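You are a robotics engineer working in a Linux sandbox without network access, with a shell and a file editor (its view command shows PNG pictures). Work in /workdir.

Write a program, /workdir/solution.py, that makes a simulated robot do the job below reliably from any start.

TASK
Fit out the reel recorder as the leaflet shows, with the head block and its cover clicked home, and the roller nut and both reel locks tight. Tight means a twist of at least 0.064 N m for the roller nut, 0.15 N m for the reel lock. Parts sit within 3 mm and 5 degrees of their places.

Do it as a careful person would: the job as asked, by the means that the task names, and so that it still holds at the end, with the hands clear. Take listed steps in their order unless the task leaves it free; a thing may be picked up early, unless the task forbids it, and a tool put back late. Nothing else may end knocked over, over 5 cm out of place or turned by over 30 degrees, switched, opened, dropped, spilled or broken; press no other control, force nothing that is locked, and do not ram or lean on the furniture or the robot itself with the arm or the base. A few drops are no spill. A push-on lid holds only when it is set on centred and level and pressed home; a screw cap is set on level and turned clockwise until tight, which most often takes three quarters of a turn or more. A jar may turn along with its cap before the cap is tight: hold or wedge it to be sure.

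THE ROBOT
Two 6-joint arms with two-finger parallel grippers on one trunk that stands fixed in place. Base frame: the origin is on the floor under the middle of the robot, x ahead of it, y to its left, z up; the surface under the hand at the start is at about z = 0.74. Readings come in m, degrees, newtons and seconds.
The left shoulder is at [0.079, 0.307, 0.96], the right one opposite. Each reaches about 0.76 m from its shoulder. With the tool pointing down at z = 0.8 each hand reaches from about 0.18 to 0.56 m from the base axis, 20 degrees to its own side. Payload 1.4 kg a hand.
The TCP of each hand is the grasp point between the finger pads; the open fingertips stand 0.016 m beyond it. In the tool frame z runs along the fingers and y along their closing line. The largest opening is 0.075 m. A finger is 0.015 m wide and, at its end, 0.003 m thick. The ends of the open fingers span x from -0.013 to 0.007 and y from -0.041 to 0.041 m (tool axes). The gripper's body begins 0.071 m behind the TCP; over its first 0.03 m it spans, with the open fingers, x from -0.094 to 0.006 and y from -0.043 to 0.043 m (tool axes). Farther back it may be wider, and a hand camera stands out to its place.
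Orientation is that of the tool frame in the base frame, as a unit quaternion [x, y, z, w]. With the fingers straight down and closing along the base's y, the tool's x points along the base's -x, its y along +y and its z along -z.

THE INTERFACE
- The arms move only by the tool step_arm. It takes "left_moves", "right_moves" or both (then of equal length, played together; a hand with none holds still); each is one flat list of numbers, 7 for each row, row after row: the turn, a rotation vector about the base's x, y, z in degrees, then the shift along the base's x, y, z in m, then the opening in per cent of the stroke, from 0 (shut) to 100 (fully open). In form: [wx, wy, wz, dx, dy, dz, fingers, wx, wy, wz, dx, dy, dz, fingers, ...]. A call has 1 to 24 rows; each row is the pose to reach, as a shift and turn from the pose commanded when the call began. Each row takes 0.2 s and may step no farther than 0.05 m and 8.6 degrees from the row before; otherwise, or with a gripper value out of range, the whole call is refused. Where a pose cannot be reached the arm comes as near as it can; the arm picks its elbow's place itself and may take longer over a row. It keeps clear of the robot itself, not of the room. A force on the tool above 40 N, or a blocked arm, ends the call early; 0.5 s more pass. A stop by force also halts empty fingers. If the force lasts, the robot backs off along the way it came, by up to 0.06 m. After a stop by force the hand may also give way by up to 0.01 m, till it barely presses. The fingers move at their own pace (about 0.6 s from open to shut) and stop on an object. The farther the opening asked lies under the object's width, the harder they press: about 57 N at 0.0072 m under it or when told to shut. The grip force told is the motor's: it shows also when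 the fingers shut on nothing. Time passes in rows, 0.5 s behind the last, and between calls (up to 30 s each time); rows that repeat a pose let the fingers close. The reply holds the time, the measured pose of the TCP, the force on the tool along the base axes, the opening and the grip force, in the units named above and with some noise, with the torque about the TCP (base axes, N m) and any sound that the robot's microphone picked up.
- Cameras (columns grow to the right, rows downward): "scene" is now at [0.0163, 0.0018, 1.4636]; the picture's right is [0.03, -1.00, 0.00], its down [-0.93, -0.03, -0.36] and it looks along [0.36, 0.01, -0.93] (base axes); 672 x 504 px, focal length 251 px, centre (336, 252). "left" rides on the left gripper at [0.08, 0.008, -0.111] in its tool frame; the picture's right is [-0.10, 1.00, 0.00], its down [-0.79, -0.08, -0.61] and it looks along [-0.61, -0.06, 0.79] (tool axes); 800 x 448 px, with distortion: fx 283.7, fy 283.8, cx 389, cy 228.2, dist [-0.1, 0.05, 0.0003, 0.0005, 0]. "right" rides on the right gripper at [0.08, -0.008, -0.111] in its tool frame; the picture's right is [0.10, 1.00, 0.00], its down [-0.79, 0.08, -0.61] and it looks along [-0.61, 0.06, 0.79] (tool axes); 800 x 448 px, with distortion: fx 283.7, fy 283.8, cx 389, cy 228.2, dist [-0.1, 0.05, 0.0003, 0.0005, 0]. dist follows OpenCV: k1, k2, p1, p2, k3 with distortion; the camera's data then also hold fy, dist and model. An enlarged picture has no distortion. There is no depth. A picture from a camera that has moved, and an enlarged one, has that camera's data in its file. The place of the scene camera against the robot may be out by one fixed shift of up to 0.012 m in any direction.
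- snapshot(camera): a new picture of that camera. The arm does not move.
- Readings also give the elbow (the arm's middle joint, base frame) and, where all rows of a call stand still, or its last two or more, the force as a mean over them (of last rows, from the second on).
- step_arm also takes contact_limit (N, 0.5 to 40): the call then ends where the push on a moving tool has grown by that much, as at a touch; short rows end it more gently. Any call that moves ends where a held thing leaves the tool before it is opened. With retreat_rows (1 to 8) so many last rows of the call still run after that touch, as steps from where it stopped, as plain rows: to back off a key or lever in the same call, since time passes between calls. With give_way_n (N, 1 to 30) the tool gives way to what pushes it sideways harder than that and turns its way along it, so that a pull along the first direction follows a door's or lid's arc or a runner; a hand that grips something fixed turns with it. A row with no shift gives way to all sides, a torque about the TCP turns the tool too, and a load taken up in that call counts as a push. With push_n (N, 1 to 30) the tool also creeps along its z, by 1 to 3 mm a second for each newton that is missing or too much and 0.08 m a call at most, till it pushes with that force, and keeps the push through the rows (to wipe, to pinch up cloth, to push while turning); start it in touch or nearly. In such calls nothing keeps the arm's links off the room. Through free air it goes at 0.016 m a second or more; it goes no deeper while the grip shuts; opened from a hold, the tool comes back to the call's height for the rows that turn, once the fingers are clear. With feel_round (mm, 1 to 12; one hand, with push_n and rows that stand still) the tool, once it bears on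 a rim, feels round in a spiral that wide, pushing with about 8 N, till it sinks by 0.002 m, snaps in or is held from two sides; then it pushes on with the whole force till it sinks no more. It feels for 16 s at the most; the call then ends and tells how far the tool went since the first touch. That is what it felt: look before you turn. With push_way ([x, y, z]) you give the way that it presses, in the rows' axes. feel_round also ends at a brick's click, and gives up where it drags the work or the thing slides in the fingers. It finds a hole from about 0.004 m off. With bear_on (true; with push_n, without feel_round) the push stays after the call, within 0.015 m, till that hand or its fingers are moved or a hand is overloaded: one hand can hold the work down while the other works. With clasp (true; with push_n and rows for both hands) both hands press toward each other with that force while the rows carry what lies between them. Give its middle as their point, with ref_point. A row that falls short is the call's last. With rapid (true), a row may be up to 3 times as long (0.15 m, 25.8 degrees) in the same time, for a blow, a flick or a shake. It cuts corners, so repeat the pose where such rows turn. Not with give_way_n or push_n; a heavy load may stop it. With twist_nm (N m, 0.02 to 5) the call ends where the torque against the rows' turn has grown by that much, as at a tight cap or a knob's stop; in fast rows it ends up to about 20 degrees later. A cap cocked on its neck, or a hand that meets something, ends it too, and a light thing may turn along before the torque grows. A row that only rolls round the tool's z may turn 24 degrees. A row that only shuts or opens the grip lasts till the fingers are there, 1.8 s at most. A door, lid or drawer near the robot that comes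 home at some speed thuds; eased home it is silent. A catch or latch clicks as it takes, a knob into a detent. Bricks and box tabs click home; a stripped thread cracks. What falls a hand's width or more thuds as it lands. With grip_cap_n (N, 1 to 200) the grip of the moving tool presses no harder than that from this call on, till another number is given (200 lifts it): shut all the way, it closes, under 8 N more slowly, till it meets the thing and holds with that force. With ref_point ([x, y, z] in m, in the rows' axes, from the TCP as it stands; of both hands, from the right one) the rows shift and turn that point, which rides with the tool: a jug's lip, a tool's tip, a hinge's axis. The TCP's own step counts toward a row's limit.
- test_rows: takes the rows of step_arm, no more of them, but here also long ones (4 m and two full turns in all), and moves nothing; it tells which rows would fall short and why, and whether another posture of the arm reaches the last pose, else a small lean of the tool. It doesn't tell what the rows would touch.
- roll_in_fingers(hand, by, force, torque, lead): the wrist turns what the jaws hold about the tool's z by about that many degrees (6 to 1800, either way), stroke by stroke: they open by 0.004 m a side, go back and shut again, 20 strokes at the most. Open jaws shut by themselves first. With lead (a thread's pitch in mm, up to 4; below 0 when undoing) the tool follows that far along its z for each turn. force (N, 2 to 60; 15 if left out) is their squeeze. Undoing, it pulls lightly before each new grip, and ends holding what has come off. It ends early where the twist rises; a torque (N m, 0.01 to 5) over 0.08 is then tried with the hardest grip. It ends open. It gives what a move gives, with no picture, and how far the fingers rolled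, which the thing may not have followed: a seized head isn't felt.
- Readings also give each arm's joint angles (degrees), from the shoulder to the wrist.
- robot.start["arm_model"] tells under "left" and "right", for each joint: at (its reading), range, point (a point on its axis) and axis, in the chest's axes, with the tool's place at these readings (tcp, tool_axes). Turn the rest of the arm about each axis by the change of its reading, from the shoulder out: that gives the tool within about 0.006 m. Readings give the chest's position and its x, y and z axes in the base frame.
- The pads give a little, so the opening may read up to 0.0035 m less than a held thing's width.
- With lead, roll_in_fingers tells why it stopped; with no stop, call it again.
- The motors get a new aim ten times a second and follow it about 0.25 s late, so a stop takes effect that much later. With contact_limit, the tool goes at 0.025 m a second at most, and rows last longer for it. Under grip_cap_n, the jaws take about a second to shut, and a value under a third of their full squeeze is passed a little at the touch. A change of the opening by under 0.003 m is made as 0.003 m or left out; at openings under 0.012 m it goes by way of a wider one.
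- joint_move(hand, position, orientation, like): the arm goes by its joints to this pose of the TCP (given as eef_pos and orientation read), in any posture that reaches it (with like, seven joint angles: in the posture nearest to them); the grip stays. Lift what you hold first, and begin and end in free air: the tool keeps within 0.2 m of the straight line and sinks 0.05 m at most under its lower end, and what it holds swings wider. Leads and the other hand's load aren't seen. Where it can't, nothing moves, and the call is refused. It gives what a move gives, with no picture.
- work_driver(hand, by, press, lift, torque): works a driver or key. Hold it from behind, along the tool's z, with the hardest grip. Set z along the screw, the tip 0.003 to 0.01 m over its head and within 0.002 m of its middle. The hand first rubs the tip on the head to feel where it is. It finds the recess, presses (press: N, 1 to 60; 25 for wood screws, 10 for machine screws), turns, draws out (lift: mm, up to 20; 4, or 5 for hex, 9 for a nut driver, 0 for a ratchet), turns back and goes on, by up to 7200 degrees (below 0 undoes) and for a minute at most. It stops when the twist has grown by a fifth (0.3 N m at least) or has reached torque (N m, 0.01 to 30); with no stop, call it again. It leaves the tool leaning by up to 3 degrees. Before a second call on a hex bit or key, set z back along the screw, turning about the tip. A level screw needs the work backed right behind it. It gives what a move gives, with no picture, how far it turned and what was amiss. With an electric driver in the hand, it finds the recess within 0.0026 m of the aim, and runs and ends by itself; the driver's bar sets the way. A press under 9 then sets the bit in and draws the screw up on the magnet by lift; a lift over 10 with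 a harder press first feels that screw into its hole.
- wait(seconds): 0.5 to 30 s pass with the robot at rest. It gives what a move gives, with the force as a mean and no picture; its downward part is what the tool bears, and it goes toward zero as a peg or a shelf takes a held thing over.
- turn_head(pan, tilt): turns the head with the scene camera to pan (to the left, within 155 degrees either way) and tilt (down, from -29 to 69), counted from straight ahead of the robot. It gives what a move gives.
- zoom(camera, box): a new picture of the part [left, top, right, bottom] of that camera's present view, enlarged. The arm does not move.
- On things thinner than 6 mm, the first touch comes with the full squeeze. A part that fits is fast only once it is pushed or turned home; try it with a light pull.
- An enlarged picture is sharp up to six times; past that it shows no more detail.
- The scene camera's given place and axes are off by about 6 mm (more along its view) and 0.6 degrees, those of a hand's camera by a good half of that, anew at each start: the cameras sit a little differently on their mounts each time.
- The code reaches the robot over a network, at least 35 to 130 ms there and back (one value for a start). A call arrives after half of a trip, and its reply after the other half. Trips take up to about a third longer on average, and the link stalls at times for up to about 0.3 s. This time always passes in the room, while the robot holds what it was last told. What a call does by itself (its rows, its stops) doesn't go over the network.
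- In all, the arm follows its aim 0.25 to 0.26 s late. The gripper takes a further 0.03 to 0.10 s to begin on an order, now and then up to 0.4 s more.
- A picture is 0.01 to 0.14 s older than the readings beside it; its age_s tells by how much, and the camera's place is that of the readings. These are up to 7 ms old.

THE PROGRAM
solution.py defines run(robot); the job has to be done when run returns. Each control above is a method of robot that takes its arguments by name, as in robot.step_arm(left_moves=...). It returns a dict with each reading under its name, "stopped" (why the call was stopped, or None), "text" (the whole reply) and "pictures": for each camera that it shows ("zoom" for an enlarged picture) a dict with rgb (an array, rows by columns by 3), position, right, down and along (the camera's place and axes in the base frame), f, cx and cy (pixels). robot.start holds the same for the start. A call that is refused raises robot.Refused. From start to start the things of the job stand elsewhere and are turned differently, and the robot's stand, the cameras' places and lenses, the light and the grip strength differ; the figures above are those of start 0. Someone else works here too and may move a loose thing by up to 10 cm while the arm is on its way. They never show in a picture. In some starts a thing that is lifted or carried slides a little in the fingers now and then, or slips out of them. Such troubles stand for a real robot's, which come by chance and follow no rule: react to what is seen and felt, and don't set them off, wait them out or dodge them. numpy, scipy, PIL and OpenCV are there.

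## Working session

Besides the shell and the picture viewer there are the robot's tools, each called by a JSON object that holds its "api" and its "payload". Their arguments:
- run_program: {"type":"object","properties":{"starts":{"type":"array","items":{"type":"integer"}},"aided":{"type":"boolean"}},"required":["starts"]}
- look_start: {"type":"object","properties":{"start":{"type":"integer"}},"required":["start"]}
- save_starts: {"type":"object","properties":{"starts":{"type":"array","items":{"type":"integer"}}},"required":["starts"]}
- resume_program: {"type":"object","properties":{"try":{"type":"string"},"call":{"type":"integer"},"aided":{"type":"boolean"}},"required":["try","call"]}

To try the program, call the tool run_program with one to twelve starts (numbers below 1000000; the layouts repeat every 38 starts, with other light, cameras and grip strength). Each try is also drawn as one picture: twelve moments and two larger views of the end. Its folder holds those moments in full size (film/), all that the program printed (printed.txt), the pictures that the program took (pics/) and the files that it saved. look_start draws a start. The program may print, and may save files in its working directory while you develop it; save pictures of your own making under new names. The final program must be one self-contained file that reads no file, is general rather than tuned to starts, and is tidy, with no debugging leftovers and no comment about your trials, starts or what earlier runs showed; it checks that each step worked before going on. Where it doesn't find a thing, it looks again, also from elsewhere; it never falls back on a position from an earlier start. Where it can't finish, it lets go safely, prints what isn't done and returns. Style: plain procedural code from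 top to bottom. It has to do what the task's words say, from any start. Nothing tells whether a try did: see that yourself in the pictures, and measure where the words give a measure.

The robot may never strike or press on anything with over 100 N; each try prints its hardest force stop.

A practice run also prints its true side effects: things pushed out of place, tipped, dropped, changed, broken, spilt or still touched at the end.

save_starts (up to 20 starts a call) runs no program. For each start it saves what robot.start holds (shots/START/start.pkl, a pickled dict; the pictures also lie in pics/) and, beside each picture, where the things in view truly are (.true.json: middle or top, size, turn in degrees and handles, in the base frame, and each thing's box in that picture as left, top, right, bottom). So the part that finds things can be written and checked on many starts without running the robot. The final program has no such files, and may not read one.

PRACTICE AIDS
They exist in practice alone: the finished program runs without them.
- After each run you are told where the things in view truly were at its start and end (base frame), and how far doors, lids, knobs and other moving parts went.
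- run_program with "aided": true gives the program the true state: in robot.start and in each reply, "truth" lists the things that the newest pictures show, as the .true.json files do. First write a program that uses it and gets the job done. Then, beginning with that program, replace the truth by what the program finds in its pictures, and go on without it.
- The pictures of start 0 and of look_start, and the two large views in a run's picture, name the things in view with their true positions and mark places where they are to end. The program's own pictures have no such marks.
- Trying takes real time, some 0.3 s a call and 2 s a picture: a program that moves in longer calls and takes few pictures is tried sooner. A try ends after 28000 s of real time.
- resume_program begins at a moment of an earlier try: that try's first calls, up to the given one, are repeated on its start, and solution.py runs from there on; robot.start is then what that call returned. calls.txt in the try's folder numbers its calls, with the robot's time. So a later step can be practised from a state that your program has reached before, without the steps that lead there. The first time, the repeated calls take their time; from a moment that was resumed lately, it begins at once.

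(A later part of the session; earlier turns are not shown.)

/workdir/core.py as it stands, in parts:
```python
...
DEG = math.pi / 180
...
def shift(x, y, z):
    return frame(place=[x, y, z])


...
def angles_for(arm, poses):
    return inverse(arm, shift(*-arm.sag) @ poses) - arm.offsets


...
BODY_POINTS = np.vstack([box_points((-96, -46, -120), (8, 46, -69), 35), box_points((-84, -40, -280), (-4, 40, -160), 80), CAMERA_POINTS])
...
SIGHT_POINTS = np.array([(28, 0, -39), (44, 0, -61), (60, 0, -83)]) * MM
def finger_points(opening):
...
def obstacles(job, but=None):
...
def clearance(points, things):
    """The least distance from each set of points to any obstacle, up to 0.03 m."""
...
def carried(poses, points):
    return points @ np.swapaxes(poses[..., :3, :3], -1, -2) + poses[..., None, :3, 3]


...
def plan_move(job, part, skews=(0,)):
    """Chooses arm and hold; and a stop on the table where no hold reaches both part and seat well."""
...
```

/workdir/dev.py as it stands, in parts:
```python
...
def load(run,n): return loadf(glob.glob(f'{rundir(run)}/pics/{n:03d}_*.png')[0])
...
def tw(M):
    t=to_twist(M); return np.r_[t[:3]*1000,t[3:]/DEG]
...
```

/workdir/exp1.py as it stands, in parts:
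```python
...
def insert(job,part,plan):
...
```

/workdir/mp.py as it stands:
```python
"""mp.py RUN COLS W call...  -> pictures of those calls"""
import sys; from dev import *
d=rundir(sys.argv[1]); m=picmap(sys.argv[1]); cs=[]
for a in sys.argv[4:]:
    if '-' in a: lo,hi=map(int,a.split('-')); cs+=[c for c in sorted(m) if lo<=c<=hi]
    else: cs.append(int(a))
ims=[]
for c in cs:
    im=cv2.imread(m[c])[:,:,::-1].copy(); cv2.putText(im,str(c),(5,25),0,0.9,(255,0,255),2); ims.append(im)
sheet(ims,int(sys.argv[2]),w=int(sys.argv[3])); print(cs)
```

```bash
cd /workdir; cat src/h_survey* src/j_job*; cat devlib.txt; cat lg.sh
```

```text
# ---------------------------------------------------------------- finding things on the table

def recorder_body(job):
    return placed([slab(0, 0, 153, 111, -70, 1)], job.recorder, True)


def furniture(job):
    """What hides parts of the table."""
    card = LEAFLET[0].points / MM
    return (recorder_body(job) + placed(deck_shape(job), job.recorder, True)
            + placed([solid([card - [0, 3, 0], card + [0, 8, 0]])], job.leaflet, True))


def top_view(job, views, cell=0.002):
    """The table from straight above, pieced together from views taken at one place."""
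    ticks = np.meshgrid(np.arange(0.12, 0.9, cell), np.arange(-0.7, 0.84, cell), indexing="ij")
    points = np.stack([*ticks, np.full(ticks[0].shape, job.table + 0.016)], -1)
    seen = apply(inv(views[0].pose), points).astype(np.float32)
    rgb, shown = np.zeros(points.shape, np.float32), np.zeros(ticks[0].shape, bool)
    for view in views:
        spots = pixels(view, seen)
        inside = (spots > 1).all(-1) & (spots < view.size - 2).all(-1) & (norm(seen[..., :2], axis=-1) < 2 * seen[..., 2])
        rgb[inside], shown = colours_at(view.rgb, spots)[inside], shown | inside
    wood = rgb[shown & (rgb[..., 0] > 1.4 * rgb[..., 2]) & (rgb[..., 1] > 1.15 * rgb[..., 2]) & (rgb[..., 0] > 90)]
    table = np.median(wood if len(wood) else rgb.reshape(-1, 3), 0)
    return SimpleNamespace(views=views, eye=views[0].pose[:3, 3], points=points, rgb=rgb, shown=shown, cell=cell, table=table)


def patches(top, colour, radius, height, count, weight=1.0):
    """The places at this height where patches of this colour and size show best."""
    match = (likeness(top.rgb, top.table, colour) * top.shown).astype(np.float32)
    sigma = radius / top.cell
    score = (cv2.GaussianBlur(match, (0, 0), 0.6 * sigma) - cv2.GaussianBlur(match, (0, 0), 1.2 * sigma)) * weight
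    peaks = np.flatnonzero((score >= cv2.dilate(score, np.ones((2 * int(sigma) + 1,) * 2, np.uint8))) & (score > 0.02))
    rays = top.points.reshape(-1, 3)[peaks[np.argsort(-score.ravel()[peaks])[:count]]] - top.eye
    return top.eye + rays * ((height - top.eye[2]) / rays[:, 2:])


def sharpest(views, place):
    """Of the enlarged views, the one that has a place nearest to its middle; else the plain one."""
    off_middle = [np.abs(pixels(view, apply(inv(view.pose), place)) / view.size - 0.5).max() for view in views[1:]]
    return views[np.argmin([0.47] + off_middle)]


def find_recorder(job, view):
    """Fits the deck where it last stood, or else to each pair of dark discs that could be its turntables."""
    shape, into = deck_shape(job), inv(view.pose)

    def best_of(seeds):
        fits = [refine([view], shape, seed, [0.01, 0.01, 0.008, 0.01, 0.01, 0.05], (), (6, 4, 3, 2.5, 2, 1.5, 1)) for seed in seeds]
        note("recorder", [round(fit.share, 2) for fit in fits])  # DEV
        return max((fit for fit in fits if fit.share > 0.6), key=lambda fit: fit.share, default=None)

    if job.recorder is not None:
        guess = into @ job.recorder
        best = best_of([guess]) or best_of(scan(view, shape, guess, 0.12, 0.004, np.arange(-30, 31, 3) * DEG, keep=6))
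    else:
        discs = patches(top_view(job, [view]), BLACK, 0.028, job.table + DECK_HEIGHT + 0.006, 14)[:, :2]
        best = best_of(into @ upright(*(one + two) / 2, job.table + DECK_HEIGHT, math.atan2(*(two - one)[::-1])) @ shift(0, -0.043, 0)
                       for one, two in itertools.permutations(discs, 2) if abs(norm(two - one) - 0.154) < 0.012)
    return best and view.pose @ best.pose


def find_leaflet(job, view):
    """The card that leans behind the recorder: the middle of its lower edge."""
    into = inv(view.pose)
    guess = into @ upright(job.recorder[0, 3] + 0.24, job.recorder[1, 3], job.table, -90 * DEG)
    fits = [refine([view], LEAFLET, seed, [0.02, 0.02, 0.003, 0.01, 0.005, 0.06], placed(recorder_body(job), into), (6, 4, 3, 2, 1.5))
            for seed in scan(view, LEAFLET, guess, 0.24, 0.008, np.arange(-12, 13, 3) * DEG, keep=6)]
    best = max(fits, key=lambda fit: fit.share)
    note("leaflet", [round(fit.share, 2) for fit in fits])  # DEV
    pose = view.pose @ best.pose
    return upright(*pose[:2, 3], job.table, heading(pose)) if best.share > 0.45 else None


def find_parts(job, top, kind, blockers=()):
    """What may be parts of one kind on the table, as (sureness, kind, pose)."""
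    radius, into = math.sqrt(kind.half.prod()), inv(top.views[0].pose)
    blockers = placed(furniture(job), into) + list(blockers)
    bare = cv2.GaussianBlur((likeness(top.rgb, top.table, WOOD) > 0.2).astype(np.float32), (0, 0), (radius + 0.01) / top.cell)
    places = patches(top, kind.colour, radius, job.table + kind.height, 14, bare)
    found = []
    for place in places[~covered(apply(into, places), np.zeros(3), blockers)][:5]:
        view, yaws = sharpest(top.views, place), np.arange(0, kind.period or 1e-9, 6 * DEG)
        fit = fit_part(view, kind, into @ upright(*place[:2], job.table), [0.01, 0.01, 0.004, 0.01, 0.01, 0.06], blockers, 0.004 + radius / 2, yaws)
        match = likeness(top_colour(view, kind, fit.pose), top.table, kind.colour)
        pose = view.pose @ fit.pose
        ray = pose[:3, 3] - top.eye
        foot = top.eye + ray * (job.table - top.eye[2]) / ray[2]
        found.append((fit.share * match ** 0.25 * min(1, fit.count / 25), kind, upright(*foot, heading(pose))))
    return found


def assign(job, top, parts, blockers=()):
    """Gives each of these parts the surest find of its kind that lies on no other part."""
    finds = [find for name in {part.name for part in parts} for find in find_parts(job, top, KINDS[name], blockers)]
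    for part in parts:
        part.pose = None
    for sureness, kind, pose in sorted(finds, key=lambda find: -find[0]):
        taken = any(norm((other.pose - pose)[:2, 3]) < 0.8 * (other.kind.half.min() + kind.half.min())
                    for other in job.parts if other.pose is not None and not other.seated)
        part = next((part for part in parts if part.kind is kind and part.pose is None), None)
        if part and sureness > 0.5 and not taken:
            part.pose = pose
            note("found", part.name, round(sureness, 2), tw(pose)[[0, 1, 5]])  # DEV


def scene_view(job):
    """A picture from the head, with both arms out of the way."""
    for arm in job.arms:
        park(job, arm)
    view = prepare(job.robot.snapshot(camera="scene")["pictures"]["scene"])
    view.pose = job.scene_fix @ view.pose
    return view


def aim_head(job, pan, tilt):
    take_readings(job, job.robot.turn_head(pan=pan, tilt=tilt))


def survey_furniture(job):
    """Finds the recorder and the leaflet."""
    for pose in HEAD_POSES:
        aim_head(job, *pose)
        view = scene_view(job)
        seen = find_recorder(job, view)
        if seen is not None:
            job.recorder = upright(*seen[:2, 3], job.table + DECK_HEIGHT, heading(seen))
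            level = shift(0, 0, job.recorder[2, 3] - seen[2, 3])
            job.scene_fix, view.pose = level @ job.scene_fix, level @ view.pose
            job.leaflet = find_leaflet(job, view)
            if job.leaflet is not None:
                return True
    return False


def survey_parts(job, parts):
    view = scene_view(job)
    tiles = [enlarge(job, "scene", view, rectangle(x, y, 0.125, 0.19, job.table)) for x in (0.26, 0.48, 0.7) for y in (-0.44, -0.1, 0.24, 0.58)]
    assign(job, top_view(job, [view] + tiles), parts)


def loose_parts(job):
    return [part for part in job.parts if not part.seated and all(arm.held is not part for arm in job.arms)]


def lookout(job, arm, bearing_angle, distance, height, roll=0.0, pitch=0.0):
    """A picture from a hand that is held this far out from its arm's foot."""
    make_room(job, arm)
    travel(job, arm, upright(*arm.base[:2], job.table + height, bearing_angle) @ shift(distance, 0, 0) @ turn("z", roll) @ turn("y", math.pi - pitch))
    rest(job)
    return look(job, arm)


def find_again(job, part):
    """Looks over the whole table for all loose parts; then with the hands' cameras, also behind the recorder."""
    survey_parts(job, loose_parts(job))
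    for arm, angle in itertools.product(job.arms, (0, 25, 50, -30)):
        if part.pose is None:
            view = lookout(job, arm, angle * DEG * (1 if arm.hand == "right" else -1), 0.43, 0.22, pitch=10 * DEG)
            assign(job, top_view(job, [view]), [other for other in loose_parts(job) if other.pose is None], view.hand)
    return part.pose is not None


def calibrate_arms(job):
    """Shows the deck to each hand from several sides; all that the head has seen then moves with the recorder."""
    before = job.recorder
    job.surveyed, job.sightings, job.calibration[:3] = np.array([*before[:2, 3], heading(before)]), [], 0
    for arm in job.arms:
        toward = job.recorder[:2, 3] - arm.base[:2]
        for nearer, roll, pitch in ((0, 0, 0), (0.06, 60, 0), (0, -50, 10), (0.03, 0, 25), (0.08, 0, 10), (0.03, 30, 10), (0.03, -25, 0)):
            if sum(sighting[0] is arm for sighting in job.sightings) < 4:
                view = lookout(job, arm, math.atan2(toward[1], toward[0]), min(norm(toward) - 0.03, 0.42) - nearer, 0.18, roll * DEG, pitch * DEG)
                if arm.mount_share < 0.9 and not arm.held:
                    fit_mount(arm, view)
                    view.pose = tool_pose(arm) @ arm.mount
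                fit = sight_deck(job, view, 0.035, held_blockers(arm))
                if fit:
                    calibrate(job, arm, view, fit)
        note("CALIB", arm.hand, arm.offsets / DEG, arm.sag * 1000, round(arm.mount_share, 2), tw(job.recorder))  # DEV
    change = job.recorder @ inv(before)
    job.scene_fix, job.leaflet = change @ job.scene_fix, change @ job.leaflet
    return all(any(sighting[0] is arm for sighting in job.sightings) for arm in job.arms)


def follow_recorder(job):
    """Looks from the head whether the recorder has been moved, and if so measures it anew."""
    seen = find_recorder(job, scene_view(job))
    if seen is not None and (norm((seen - job.recorder)[:2, 3]) > 0.006 or abs(wrap(heading(seen) - heading(job.recorder))) > 2 * DEG):
        job.recorder = upright(*seen[:2, 3], job.table + DECK_HEIGHT, heading(seen))
        calibrate_arms(job)


# ---------------------------------------------------------------- the job

def set_up(robot):
    job = SimpleNamespace(robot=robot, reply=robot.start, arms=[make_arm(robot.start, hand) for hand in HANDS], table=TABLE_HEIGHT,
                          recorder=None, leaflet=None, scene_fix=np.eye(4), calibration=np.zeros(21), clicked=False, poor_views=[])
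    job.parts = [SimpleNamespace(name=name, kind=KINDS[name], seat=shift(*np.array(seat) * MM), pin=pin * MM, lead=lead * MM, torque=torque,
                                 clicks=name.startswith("head"), pose=None, seated=False, clicked=False, done=False)
                 for name, seat, pin, lead, torque in STEPS]
    for arm in job.arms:
        fit_mount(arm, prepare(robot.start["pictures"][arm.hand]))
    return job


def choose_twin(job, part):
    """Of two like parts, takes for this seat the one that makes both moves easier."""
    twin = next((other for other in loose_parts(job) if other is not part and other.kind is part.kind and other.pose is not None), None)
    if twin:
        before = plan_move(job, part).cost + plan_move(job, twin).cost
        part.pose, twin.pose = twin.pose, part.pose
        if plan_move(job, part).cost + plan_move(job, twin).cost > before:
            part.pose, twin.pose = twin.pose, part.pose


def bring(job, part):
    """One go at getting a part from the table onto its pin; gives the arm that did it."""
    if part.pose is None and not find_again(job, part):
        return None
    choose_twin(job, part)
    plan = plan_move(job, part)
    note("PLAN", part.name, plan.arm.hand, plan.hold and round(plan.hold.pitch / DEG), round(plan.cost, 1), plan.stop is not None, "call", job.robot.n)  # DEV
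    if not np.isfinite(plan.cost):
        part.pose = None
    elif plan.hold is None:
        drag(job, part, plan)
    elif not pick_up(job, part, plan):
        return None
    elif plan.stop is not None:
        set_down(job, plan.arm, plan.stop)
    elif put_on(job, plan.arm, part):
        let_go(job, plan.arm)
        return plan.arm
    else:
        put_back(job, plan.arm, plan.pose)
    return None


def put_back(job, arm, spot):
    if has_part(arm):
        set_down(job, arm, upright(*spot[:2, 3], job.table, heading(spot)))
    else:
        let_go(job, arm)


def make_fast(job, arm, part):
    """Screws a part on its pin tight, or sees to it that it is home."""
    if part.lead:
        part.seated = True
        return any(part.seated and screw_down(job, part) for _ in range(3))
    for attempt in range(3):
        seen = see_fitted(job, arm, part)
        if seen is None or seen.height < 0.0028 + 0.0005 * attempt and (part.clicked or not part.clicks):
            return seen is not None
        if attempt < 2:
            press_again(job, arm, part, seen)
    return False


def install(job, part):
    for _ in range(10):
        arm = bring(job, part)
        if arm and make_fast(job, arm, part):
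            return True
        if part.seated:
            break
    return False


def do_steps(job):
    if not survey_furniture(job) or not calibrate_arms(job):
        print("The recorder or its leaflet was not found.")
        return
    survey_parts(job, job.parts)
    corners = [part.pose[:2, 3] for part in job.parts if part.pose is not None]
    job.ground = ConvexHull(np.vstack(corners + [recorder_body(job)[0].points[:, :2]])).equations
    for part in job.parts:
        part.done = install(job, part)
        report(job, part)  # DEV
        if not part.done:
            return


def run(robot):
    robot = Counter(robot)  # DEV
    job = set_up(robot)
    do_steps(job)
    for arm in job.arms:
        park(job, arm)
    undone = [part.name for part in job.parts if not part.done]
    print("Not done: " + ", ".join(undone) if undone else "All parts are fitted.")

import time, pickle, os
np.set_printoptions(precision=2,suppress=True,linewidth=200)
_LOG=[None]
def tw(M):
    t=to_twist(M); return np.r_[t[:3]*1000,t[3:]/DEG]
def note(*a):
    if os.environ.get('NOTE_STDOUT'): print(*a); return
    if _LOG[0] is None: _LOG[0]=open('log.txt','w',buffering=1)
    print(*a,file=_LOG[0])
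def trace(job,arm,tag,n=0,options=None):
    r=job.reply; h=arm.hand; p=tool_pose(arm)
    extra=''
    extra=' '.join(l for l in r['text'].split('\n') if not l.startswith(('left_','right_','chest','head pan','clock','left joints','right joints','stops so')))[:420]
    note(f"[{getattr(job.robot,'n',0)} t{r['clock']:.0f} {h[0]} {tag}{n}] p {p[:3,3]*1000} lag {(arm.aim-arm.angles)/DEG} F {r[h+'_ft_force']} op {arm.opening*1000:.1f}",options or '',extra)
class Counter:
    def __init__(s,robot): s.r=robot; s.n=0; s.pics=0; s.start=robot.start; s.Refused=robot.Refused; s.truth=robot.start.get('truth')
    def __getattr__(s,name):
        f=getattr(s.r,name)
        def g(**k):
            s.n+=1; r=f(**k)
            if r.get('pictures'): s.pics+=1; note(f'  pic {s.pics} (call {s.n})',name,k)
            if r.get('truth'): s.truth=r['truth']
            return r
        return g
NAMES={'rubber pinch roller':'pinch roller','red tape reel':'red reel','empty blue reel':'blue reel'}
def true_things(truth):
    out=[]
    for t in truth:
        n=NAMES.get(t['name'],t['name'])
        if n in KINDS:
            P=upright(*t['centre'][:2],t['foot_top_z'][0],t['yaw']*DEG)
            if n=='head block': P=P@shift(0,0.001,0)
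            out.append((n,P))
    return out
def aided_job(robot,start,truth):
    job=SimpleNamespace(robot=robot,reply=start,arms=[make_arm(start,h) for h in HANDS],table=0.74,sightings=[],calibration=np.zeros(21),parts=[],clicked=False,poor_views=[],scene_fix=np.eye(4))
    rec=[t for t in truth if t['name']=='reel recorder'][0]
    job.surveyed=np.array([*rec['centre'][:2],rec['yaw']*DEG]); job.recorder=upright(*rec['centre'][:2],0.81,rec['yaw']*DEG)
    job.leaflet=upright(rec['centre'][0]+0.215,rec['centre'][1],0.74,-math.pi/2)
    T=true_things(truth)
    for name,seat,pin,lead,torque in STEPS:
        S=shift(*np.array(seat)*MM); c=[i for i,t in enumerate(T) if t[0]==name]
        P=T.pop(min(c,key=lambda i:norm((T[i][1]-job.recorder@S)[:2,3])))[1] if c else None
        job.parts.append(SimpleNamespace(name=name,kind=KINDS[name],seat=S,pin=pin*MM,lead=lead*MM,torque=torque,pose=P,seated=False,clicks=name.startswith('head'),clicked=False,done=False))
    pts=[p.pose[:2,3] for p in job.parts if p.pose is not None]+list(apply(job.recorder,rectangle(0,0,153,112,0)*MM)[:,:2])
    job.ground=ConvexHull(pts).equations
    return job

def report(job,part):
    note('STEP',part.name,part.done,'call',job.robot.n,'t',job.reply['clock'],'cpu',round(time.process_time()))
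    try: pickle.dump({k:v for k,v in vars(job).items() if k not in('robot','reply')},open(f'job_{job.robot.n}.pkl','wb'))
    except Exception as e: note('pickle',e)
#!/bin/bash
# lg.sh RUN_START [pattern]
d=$(ls -d /workdir/runs/$(printf %03d $((10#${1%_*})))_start${1#*_})
grep -E "${2:-^[A-Z]|^found|lying}" $d/log.txt | sed 's/np.float64//g' | cut -c1-${W:-170}
```

```bash
cd /workdir; awk '/PLAN roller nut/{f=1} f' runs/020_start47/log.txt | sed 's/np.float64//g' | cut -c1-230 | head -110
```

```text
PLAN roller nut left -12 20.8 False call 435
travel left 0 0 -0.002 [-64.83  59.03  45.47  91.54  -3.77 -23.49]
[436 t643 l send16] p [216.15 -55.39 813.47] lag [-0.35  1.59 -1.39  0.63 -0.48  0.6 ] F [-3.9, 10.8, 1.0] op 38.5  
  pic 168 (call 438) snapshot {'camera': 'left'}
  pic 169 (call 439) zoom {'camera': 'left', 'box': [242, 119, 507, 267]}
  lying roller nut [(0.9)] 181 match 0.96 [-1.24  1.57  8.55 -0.22  0.11 -0.  ] z 0.7486
[440 t646 l send5] p [213.55 -56.16 787.05] lag [-0.29  1.4   0.4  -0.64  0.58 -0.27] F [0.4, 0.4, 2.9] op 38.5  
  settle 0 [ 0.71 -0.83  0.16 -0.17 -0.02 -0.26]
  pic 170 (call 442) snapshot {'camera': 'left'}
  pic 171 (call 443) zoom {'camera': 'left', 'box': [305, 158, 465, 248]}
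  lying roller nut [(0.96)] 351 match 0.86 [-1.28  0.31  0.17 -0.12  0.27 -0.  ] z 0.7487
[444 t649 l send5] p [213.14 -56.26 781.85] lag [-0.24  2.33  0.97 -2.24  0.36  0.64] F [0.2, 0.4, 7.0] op 38.5  
  settle 0 [-0.1  -1.51 -9.99 -0.42  0.22  0.07]
[445 t651 l send6] p [213.06 -56.16 781.84] lag [ 0.04  2.53 -0.11 -1.98  0.94  0.96] F [-4.1, 10.4, 6.2] op 38.5  
  settle 1 [-0.05 -1.64 -9.98 -0.49  0.27  0.1 ]
[446 t653 l send6] p [213.16 -56.18 781.85] lag [-0.01  2.67 -0.1  -1.99  0.88  1.15] F [-3.4, 8.3, 7.0] op 38.5  
  settle 2 [-0.14 -1.63 -9.99 -0.5   0.25  0.16]
[447 t655 l send6] p [213.34 -56.46 781.65] lag [-0.04  2.81 -0.1  -2.06  0.98  0.87] F [-2.1, 5.0, 7.1] op 38.5  
  settle 3 [-0.3  -1.33 -9.78 -0.42  0.22  0.06]
[448 t657 l send6] p [214.77 -55.59 782.67] lag [-0.06  0.14 -0.02 -0.15  0.48  0.21] F [0.4, 0.0, -0.3] op 0.0 {'grip_cap_n': 30} 
[448 t657 l gripped0] p [214.77 -55.59 782.67] lag [-0.06  0.14 -0.02 -0.15  0.48  0.21] F [0.4, 0.0, -0.3] op 0.0  
[449 t658 l send3] p [214.77 -55.59 782.77] lag [ 0.    0.01 -0.   -0.01 -0.   -0.  ] F [0.7, -1.5, 0.1] op 38.1  
[450 t660 l send6] p [215.15 -54.68 816.79] lag [-0.08 -1.67 -1.12  0.73  0.03 -0.08] F [0.1, 0.0, -2.7] op 38.1  
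travel left 0.17 0 0.01 [76.1  -1.71 90.91 92.02  1.07 -0.87]
[452 t665 l send17] p [429.02 282.14 956.85] lag [ 0.12 -1.74  1.14 -0.61  1.06  0.68] F [8.6, 0.7, 2.2] op 38.1  
[453 t669 l send17] p [115.1  513.68 990.93] lag [-0.11 -0.88  0.74 -0.53  0.6  -0.17] F [2.4, 4.8, 2.9] op 38.1  
  pic 172 (call 454) snapshot {'camera': 'scene'}
  pic 173 (call 455) zoom {'camera': 'scene', 'box': [438, 279, 603, 403]}
  pic 174 (call 456) zoom {'camera': 'scene', 'box': [318, 274, 465, 384]}
  pic 175 (call 457) zoom {'camera': 'scene', 'box': [193, 263, 341, 373]}
  pic 176 (call 458) zoom {'camera': 'scene', 'box': [73, 247, 234, 368]}
  pic 177 (call 459) zoom {'camera': 'scene', 'box': [431, 217, 570, 322]}
  pic 178 (call 460) zoom {'camera': 'scene', 'box': [322, 211, 457, 312]}
  pic 179 (call 461) zoom {'camera': 'scene', 'box': [215, 202, 350, 303]}
  pic 180 (call 462) zoom {'camera': 'scene', 'box': [116, 194, 252, 296]}
  pic 181 (call 463) zoom {'camera': 'scene', 'box': [418, 166, 552, 267]}
  pic 182 (call 464) zoom {'camera': 'scene', 'box': [321, 159, 456, 260]}
  pic 183 (call 465) zoom {'camera': 'scene', 'box': [227, 153, 362, 254]}
  pic 184 (call 466) zoom {'camera': 'scene', 'box': [140, 147, 274, 247]}
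found reel lock 1.0 [ 499.9  -272.24    0.  ]
found reel lock 1.0 [610.97 470.9   -0.  ]
found blue reel 0.98 [454.88 303.55  93.12]
found red reel 0.95 [ 351.92 -363.45   70.29]
found roller nut 0.83 [217.08 -55.75  -0.  ]
PLAN roller nut left -12 25.8 False call 466
travel left 0.17 0 0.01 [-64.83  59.03  45.48  91.54  -3.77 -23.49]
[467 t692 l send18] p [425.35 173.88 943.89] lag [-0.16  1.51 -1.74  0.77 -0.73 -0.54] F [-9.7, 2.2, -3.2] op 38.1  
[468 t696 l send17] p [210.95 -58.96 813.67] lag [ 0.5   1.41  0.56 -0.73 -0.56 -0.17] F [0.5, -0.4, 2.4] op 38.1  
  pic 185 (call 470) snapshot {'camera': 'left'}
  pic 186 (call 471) zoom {'camera': 'left', 'box': [252, 119, 517, 268]}
  lying roller nut [(0.92)] 179 match 0.93 [ 0.63  0.81  8.12 -0.17 -0.24 -0.  ] z 0.7481
[472 t699 l send5] p [214.18 -55.95 787.35] lag [ 0.53  1.56  0.29 -0.58 -0.07  0.46] F [-0.5, -1.1, 2.0] op 38.1  
  settle 0 [ 1.97 -0.19 -0.57 -0.04 -0.11  0.3 ]
  pic 187 (call 474) snapshot {'camera': 'left'}
  pic 188 (call 475) zoom {'camera': 'left', 'box': [307, 158, 467, 248]}
  lying roller nut [(0.95)] 350 match 0.87 [-0.83 -0.09  0.41 -0.1   0.26 -0.  ] z 0.7485
[476 t703 l send5] p [214.37 -56.08 781.66] lag [ 0.47  2.53  0.66 -1.94 -0.46 -0.43] F [-0.7, 0.3, 6.3] op 37.8  
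  settle 0 [ 1.17 -0.77 -9.98 -0.17  0.11  0.09]
[477 t705 l send6] p [213.38 -56.08 781.74] lag [ 0.16  2.54 -0.13 -2.03 -0.01  1.24] F [-5.4, 8.8, 6.0] op 38.1  
  settle 1 [  2.2   -0.8  -10.06  -0.25  -0.02   0.54]
[478 t707 l send6] p [214.88 -55.71 781.68] lag [-0.04  2.66 -0.06 -2.01 -0.59  1.02] F [-4.1, 4.8, 6.3] op 38.1  
  settle 2 [  0.6   -1.19 -10.    -0.32   0.2    0.97]
[479 t708 l send6] p [214.59 -55.81 781.58] lag [ 0.03  2.84 -0.14 -2.07 -0.04  0.72] F [-4.3, 8.8, 7.0] op 38.1  
  settle 3 [ 0.91 -1.09 -9.9  -0.32  0.16  0.98]
[480 t710 l send6] p [215.89 -56.14 783.3 ] lag [ 0.02  0.09  0.3  -0.27  0.44  0.13] F [-2.1, 5.7, 0.5] op 1.0 {'grip_cap_n': 30} 
[480 t710 l gripped0] p [215.89 -56.14 783.3 ] lag [ 0.02  0.09  0.3  -0.27  0.44  0.13] F [-2.1, 5.7, 0.5] op 1.0  
[481 t712 l send3] p [215.96 -56.25 783.42] lag [ 0.02  0.04 -0.02  0.03  0.07  0.03] F [-2.1, 4.7, -0.2] op 38.1  
[482 t714 l send6] p [216.05 -55.12 818.53] lag [-0.07 -1.38 -1.39  0.8  -0.   -0.08] F [0.0, 0.9, -5.2] op 38.1  
travel left 0.17 0 0.01 [76.1  -1.71 90.91 92.02  1.07 -0.87]
[484 t719 l send17] p [426.64 282.19 957.15] lag [ 0.27 -1.37  0.53 -0.42  1.02  0.81] F [8.5, 0.7, 2.1] op 38.1  
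[485 t723 l send17] p [115.1  513.58 990.96] lag [-0.   -0.84  0.7  -0.52  0.78  0.03] F [2.6, 4.5, 2.5] op 38.1  
  pic 189 (call 486) snapshot {'camera': 'scene'}
  pic 190 (call 487) zoom {'camera': 'scene', 'box': [438, 279, 603, 403]}
  pic 191 (call 488) zoom {'camera': 'scene', 'box': [318, 274, 465, 384]}
  pic 192 (call 489) zoom {'camera': 'scene', 'box': [193, 263, 341, 373]}
  pic 193 (call 490) zoom {'camera': 'scene', 'box': [73, 247, 234, 368]}
  pic 194 (call 491) zoom {'camera': 'scene', 'box': [431, 217, 570, 322]}
  pic 195 (call 492) zoom {'camera': 'scene', 'box': [322, 211, 457, 312]}
  pic 196 (call 493) zoom {'camera': 'scene', 'box': [215, 202, 350, 303]}
  pic 197 (call 494) zoom {'camera': 'scene', 'box': [116, 194, 252, 296]}
  pic 198 (call 495) zoom {'camera': 'scene', 'box': [418, 166, 552, 267]}
  pic 199 (call 496) zoom {'camera': 'scene', 'box': [321, 159, 456, 260]}
  pic 200 (call 497) zoom {'camera': 'scene', 'box': [227, 153, 362, 254]}
  pic 201 (call 498) zoom {'camera': 'scene', 'box': [140, 147, 274, 247]}
found reel lock 1.0 [ 499.91 -272.24    0.  ]
found reel lock 1.0 [610.97 470.9   -0.  ]
found blue reel 0.98 [454.88 303.55  93.25]
found red reel 0.95 [ 351.91 -363.43   70.32]
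found roller nut 0.84 [217.07 -55.75  -0.  ]
PLAN roller nut left -12 30.9 False call 498
travel left 0.17 0 0.01 [-64.84  59.03  45.48  91.54  -3.77 -23.49]
[499 t745 l send18] p [425.82 172.35 946.62] lag [ 0.04  1.49 -1.04  0.36 -0.75 -0.71] F [-10.3, 3.2, -3.5] op 38.1  
[500 t749 l send17] p [211.57 -58.78 812.28] lag [ 0.42  1.26  0.52 -0.54 -0.56 -0.36] F [0.8, -0.5, 2.2] op 38.1  
  pic 202 (call 502) snapshot {'camera': 'left'}
  pic 203 (call 503) zoom {'camera': 'left', 'box': [250, 119, 517, 269]}
  lying roller nut [(0.9)] 179 match 0.93 [ 0.74  0.66  7.91 -0.12 -0.13 -0.  ] z 0.7479
[504 t753 l send5] p [214.78 -56.17 787.06] lag [ 0.5   1.6   0.25 -0.45 -0.08  0.29] F [-0.8, -0.6, 3.1] op 38.1  
  settle 0 [ 1.55  0.05 -0.49  0.08 -0.12  0.43]
  pic 204 (call 506) snapshot {'camera': 'left'}
  pic 205 (call 507) zoom {'camera': 'left', 'box': [307, 158, 467, 247]}
  lying roller nut [(0.95)] 351 match 0.85 [-0.51  0.06  0.11 -0.33 -0.04  0.  ] z 0.748
[508 t756 l send5] p [214.39 -55.88 781.45] lag [ 0.45  2.79  0.29 -1.67 -0.55 -0.25] F [-2.8, 2.1, 7.2] op 37.8  
  settle 0 [  1.44  -0.59 -10.28   0.01   0.14  -0.12]
[509 t758 l send6] p [213.67 -55.89 781.67] lag [ 0.18  2.58 -0.08 -2.09  0.07  1.44] F [-5.3, 8.9, 5.3] op 38.1  
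  settle 1 [  2.17  -0.6  -10.49  -0.06   0.05   0.51]
[510 t760 l send6] p [214.6  -54.82 781.28] lag [ 0.13  2.49  0.17 -2.39 -0.25  1.29] F [-5.6, 9.3, 7.0] op 38.1  
  settle 2 [  1.05  -1.89 -10.13  -0.63   0.49   0.95]
[511 t762 l send6] p [213.88 -55.21 781.58] lag [ 0.08  2.51 -0.05 -2.25  0.68  1.65] F [-5.1, 9.9, 6.2] op 38.1  
  settle 3 [  1.8   -1.5  -10.42  -0.61   0.4    1.03]
[512 t764 l send6] p [214.69 -54.53 782.39] lag [ 0.01  0.1  -0.02 -0.13  0.35 -0.03] F [-2.0, 4.7, -0.2] op 0.0 {'grip_cap_n': 30} 
```

```bash
cd /workdir; python3 mp.py 20_47 2 700 438 442; ls runs/020_start47/ runs/020_start47/film | head -40; cat dev.py; cat tmp/t4.py
```

```text
[438, 442]
runs/020_start47/:
calls.txt
film
film.png
job_207.pkl
job_315.pkl
job_384.pkl
job_435.pkl
job_747.pkl
job_98.pkl
log.txt
pics
printed.txt
solution.py

runs/020_start47/film:
00_0s.png
01_50s.png
02_95s.png
03_152s.png
04_236s.png
05_402s.png
06_553s.png
07_723s.png
08_830s.png
09_940s.png
10_1052s.png
11_1165s.png
import sys,glob,json,pickle,time
sys.path.insert(0,'/workdir')
from core import *
np.set_printoptions(precision=2,suppress=True,linewidth=200)
def rundir(run):
    a=str(run).split('_'); return sorted(glob.glob(f'/workdir/runs/{int(a[0]):03d}_start'+(a[1] if len(a)>1 else '*')))[0]
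def loadf(f):
    c=json.load(open(f[:-4]+'.json')); c['rgb']=cv2.imread(f)[:,:,::-1].copy(); v=prepare(c); v.raw=c['rgb']; v.file=f; return v
def load(run,n): return loadf(glob.glob(f'{rundir(run)}/pics/{n:03d}_*.png')[0])
def draw(view,shape,pose,blockers=(),im=None,col=(255,0,0),sp=3):
    im=np.clip(view.rgb,0,255).astype('u1') if im is None else im
    e=outline(view,shape,pose,blockers,sp)
    for u,n in zip(e.spots,e.normals): cv2.circle(im,(int(u[0]*16),int(u[1]*16)),10,col,-1,cv2.LINE_AA,4)
    return im
def sheet(ims,cols=2,out='/workdir/tmp/m.png',w=None):
    if w: ims=[cv2.resize(i,(w,int(i.shape[0]*w/i.shape[1])),interpolation=cv2.INTER_AREA) for i in ims]
    h=max(i.shape[0] for i in ims); W=max(i.shape[1] for i in ims); S=np.zeros((h*((len(ims)+cols-1)//cols),W*cols,3),'u1')
    for j,i in enumerate(ims): S[(j//cols)*h:(j//cols)*h+i.shape[0],(j%cols)*W:(j%cols)*W+i.shape[1]]=i
    cv2.imwrite(out,S[:,:,::-1])
def tw(M):
    t=to_twist(M); return np.r_[t[:3]*1000,t[3:]/DEG]
def readpose(r,h): return frame(Rotation.from_quat(r[h+'_orientation']).as_matrix(),r[h+'_eef_pos'])
def picmap(run):
    d=rundir(run); files=[f for f in sorted(glob.glob(d+'/pics/*.png'),key=lambda f:int(f.split('/')[-1].split('_')[0])) if '/000_' not in f]
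    calls=[int(l.split()[0]) for l in open(d+'/calls.txt') if l.split()[-1] in('snapshot','zoom')]
    return dict(zip(calls[::-1],files[::-1]))
def loadc(run,c): return loadf(picmap(run)[c])
from t3 import *
def upto(i,name,k=0):
    job=job_of(i)
    for p in job.parts:
        if p.name==name:
            if k==0: return job,p
            k-=1
        p.pose=job.recorder@p.seat; p.seated=True
def explain(i,name,k=0,skews=(0,-5,5,-10,10),n=8):
    job,p=upto(i,name,k); things=obstacles(job,p)
    holds=holds_of(p.kind,np.array(skews)*DEG); L=look_alikes(p.pose,p.kind.period) if p.kind.period else p.pose@axis_turns(2,np.arange(0,360,5)*DEG)
    C=hold_costs(job,p,holds,L,0.03)
    for f in np.argsort(C.ravel())[:n]:
        s,h,y=np.unravel_index(f,C.shape); arm=job.arms[s]; H=holds[h]; T=(L[y]@H.tool)[None]; q=angles_for(arm,T)
        B=carried(T,BODY_POINTS); S=carried(T,SIGHT_POINTS)+[0,0,0.025]; Fi=carried(T,finger_points(H.opening))
        print(arm.hand,'pitch %.0f skew %.0f yaw %.0f cost %.1f'%(H.pitch/DEG,H.skew/DEG,heading(L[y])/DEG,C[s,h,y]),(q[0]/DEG).round(),'own %.0f'%(own_room(arm,q)[0]*1000),'tab %.0f'%((B[...,2].min()-0.74)*1000),
          [(k,*(int(clearance(X,[t]).min()*1000) for X in (B,S,Fi))) for k,t in enumerate(things) if min(clearance(X,[t]).min() for X in (B,S,Fi))<0.015])
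if __name__=='__main__':
    explain(9,'roller nut',n=14); print(); explain(3,'reel lock',1); print(); explain(12,'roller nut')
```

View /workdir/tmp/m.png

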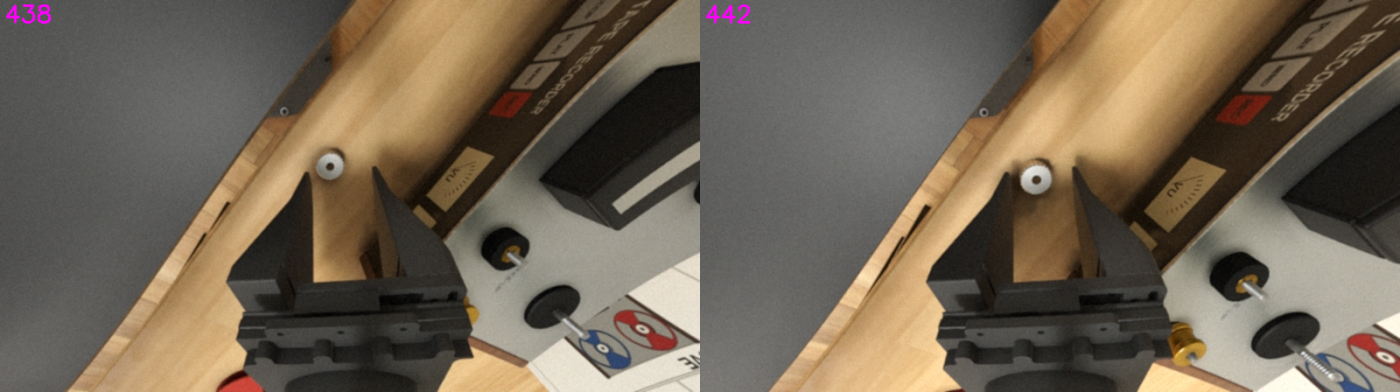

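```bash
cd /workdir; cat > tmp/t5.py <<'E'
import sys; sys.path.insert(0,'/workdir')
from dev import *
job=pickle.load(open('/workdir/runs/020_start47/job_435.pkl','rb'))
p=[q for q in job.parts if q.name=='roller nut'][0]
print(tw(job.recorder), tw(p.pose))
plan=plan_move(job,p); arm=plan.arm; print(plan.cost,plan.hold.pitch/DEG)
print(arm.offsets/DEG,arm.sag*1000)
things=obstacles(job,p)
for lab,pose in (('plan',plan.pose),('blocked',shift(-0.0025,0,0.0187)@plan.pose)):
    T=(pose@plan.hold.tool)[None]
    print(lab,tw(T[0]),angles_for(arm,T)/DEG)
    for nm,P in (('body',BODY_POINTS),('fing',finger_points(plan.hold.opening)),('sight',SIGHT_POINTS)):
        X=carried(T,P)
        for k,t in enumerate(things):
            c=np.array([clearance(X[:,i:i+1],[t])[0] for i in range(len(P))])
            if c.min()<0.025: print('  ',nm,k,'%.1f'%(c.min()*1000),P[c.argmin()]*1000,X[0,c.argmin()]*1000)
E
python3 tmp/t5.py; python3 -c "
import json
for t in json.load(open('/workdir/shots/9/pics/000_scene.true.json')): print(t)" 2>/dev/null | cut -c1-300 | head -20; ls shots/9 shots/9/pics
```

```text
time_s
things
shots/9:
pics
start.pkl

shots/9/pics:
000_left.json
000_left.png
000_left.true.json
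000_right.json
000_right.png
000_right.true.json
000_scene.json
000_scene.png
000_scene.true.jsonTraceback (most recent call last):
  File "/workdir/tmp/t5.py", line 4, in <module>
    p=[q for q in job.parts if q.name=='roller nut'][0]
                  ^^^^^^^^^
AttributeError: 'dict' object has no attribute 'parts'
```

View /workdir/runs/020_start47/film/07_723s.png

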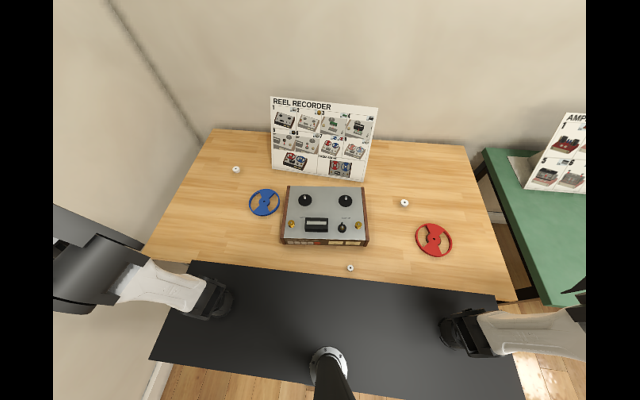

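```bash
cd /workdir; sed -i "s/^job=pickle.load(\(.*\))$/job=SimpleNamespace(**pickle.load(\1))/" tmp/t5.py; python3 tmp/t5.py; python3 -c "
import json
for t in json.load(open('/workdir/shots/9/pics/000_scene.true.json'))['things']: print(t)" | cut -c1-400 | head -20
```

```text
[402.66  47.91 810.     0.     0.   -86.47] [217.07 -55.76 740.     0.     0.    -0.  ]
20.846962656254426 -12.0
[-1.1  -0.09 -0.17 -0.97 -1.07  0.88] [-0.07  0.03  1.92]
plan [ 216.24  -57.16  763.15  -64.18 -159.06  -20.76] [[-64.83  63.63  48.38  84.04  -3.77 -23.49]]
   body 0 7.2 [ 97.29 -29.   -95.67] [128.84 -38.1  870.19]
   body 1 8.0 [-96.  46. -69.] [ 318.98 -107.51  817.95]
   fing 0 21.5 [  7.   -48.23 -68.  ] [ 179.46 -104.25  821.72]
   fing 1 1.2 [-64.2  41.3 -50. ] [292.39 -84.52 805.34]
   sight 0 17.4 [ 60.   0. -83.] [175.44 -39.36 855.39]
blocked [ 213.74  -57.16  781.85  -64.18 -159.06  -20.76] [[-65.11  61.45  48.19  86.43  -3.7  -23.76]]
   body 0 19.8 [  8. -46. -69.] [ 177.83 -102.3   841.97]
   fing 0 19.0 [  7.   -48.23 -68.  ] [ 176.96 -104.25  840.42]
   fing 1 14.5 [-64.2  41.3 -50. ] [289.89 -84.52 824.04]
   sight 0 18.6 [ 60.   0. -83.] [172.94 -39.36 874.09]
{'name': 'reel recorder', 'centre': [0.401, 0.053, 0.79], 'size': [0.306, 0.224, 0.101], 'yaw': -85.0, 'tilt': 0, 'foot_top_z': [0.74, 0.841], 'box': [272, 202, 384, 279]}
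{'name': 'guide roller', 'centre': [0.28, 0.368, 0.748], 'size': [0.023, 0.022, 0.016], 'yaw': -151.0, 'tilt': 0, 'foot_top_z': [0.74, 0.756], 'box': [214, 270, 224, 279]}
{'name': 'guide roller', 'centre': [0.628, -0.288, 0.748], 'size': [0.023, 0.022, 0.016], 'yaw': -172.0, 'tilt': 0, 'foot_top_z': [0.74, 0.756]}
{'name': 'rubber pinch roller', 'centre': [0.442, 0.519, 0.746], 'size': [0.029, 0.028, 0.012], 'yaw': -115.0, 'tilt': 0, 'foot_top_z': [0.74, 0.752], 'box': [181, 221, 192, 231]}
{'name': 'red tape reel', 'centre': [0.358, -0.353, 0.746], 'size': [0.127, 0.127, 0.012], 'yaw': 74.0, 'tilt': 0, 'foot_top_z': [0.74, 0.752], 'box': [439, 243, 483, 283]}
{'name': 'empty blue reel', 'centre': [0.449, 0.31, 0.746], 'size': [0.127, 0.127, 0.012], 'yaw': -88.0, 'tilt': 0, 'foot_top_z': [0.74, 0.752], 'box': [230, 210, 270, 245]}
{'name': 'head block', 'centre': [0.587, 0.371, 0.749], 'size': [0.06, 0.026, 0.019], 'yaw': 142.0, 'tilt': 0, 'foot_top_z': [0.74, 0.759], 'box': [231, 184, 250, 201]}
{'name': 'head cover', 'centre': [0.416, -0.206, 0.756], 'size': [0.079, 0.041, 0.032], 'yaw': 39.0, 'tilt': 0, 'foot_top_z': [0.74, 0.772], 'box': [397, 228, 427, 257]}
{'name': 'roller nut', 'centre': [0.219, -0.053, 0.747], 'size': [0.021, 0.02, 0.014], 'yaw': 101.0, 'tilt': 0, 'foot_top_z': [0.74, 0.754], 'box': [358, 298, 365, 306]}
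{'name': 'reel lock', 'centre': [0.602, 0.481, 0.749], 'size': [0.03, 0.029, 0.018], 'yaw': 165.0, 'tilt': 0, 'foot_top_z': [0.74, 0.758], 'box': [205, 182, 215, 192]}
{'name': 'reel lock', 'centre': [0.502, -0.26, 0.749], 'size': [0.03, 0.029, 0.018], 'yaw': -103.0, 'tilt': 0, 'foot_top_z': [0.74, 0.758], 'box': [420, 216, 431, 226]}
```

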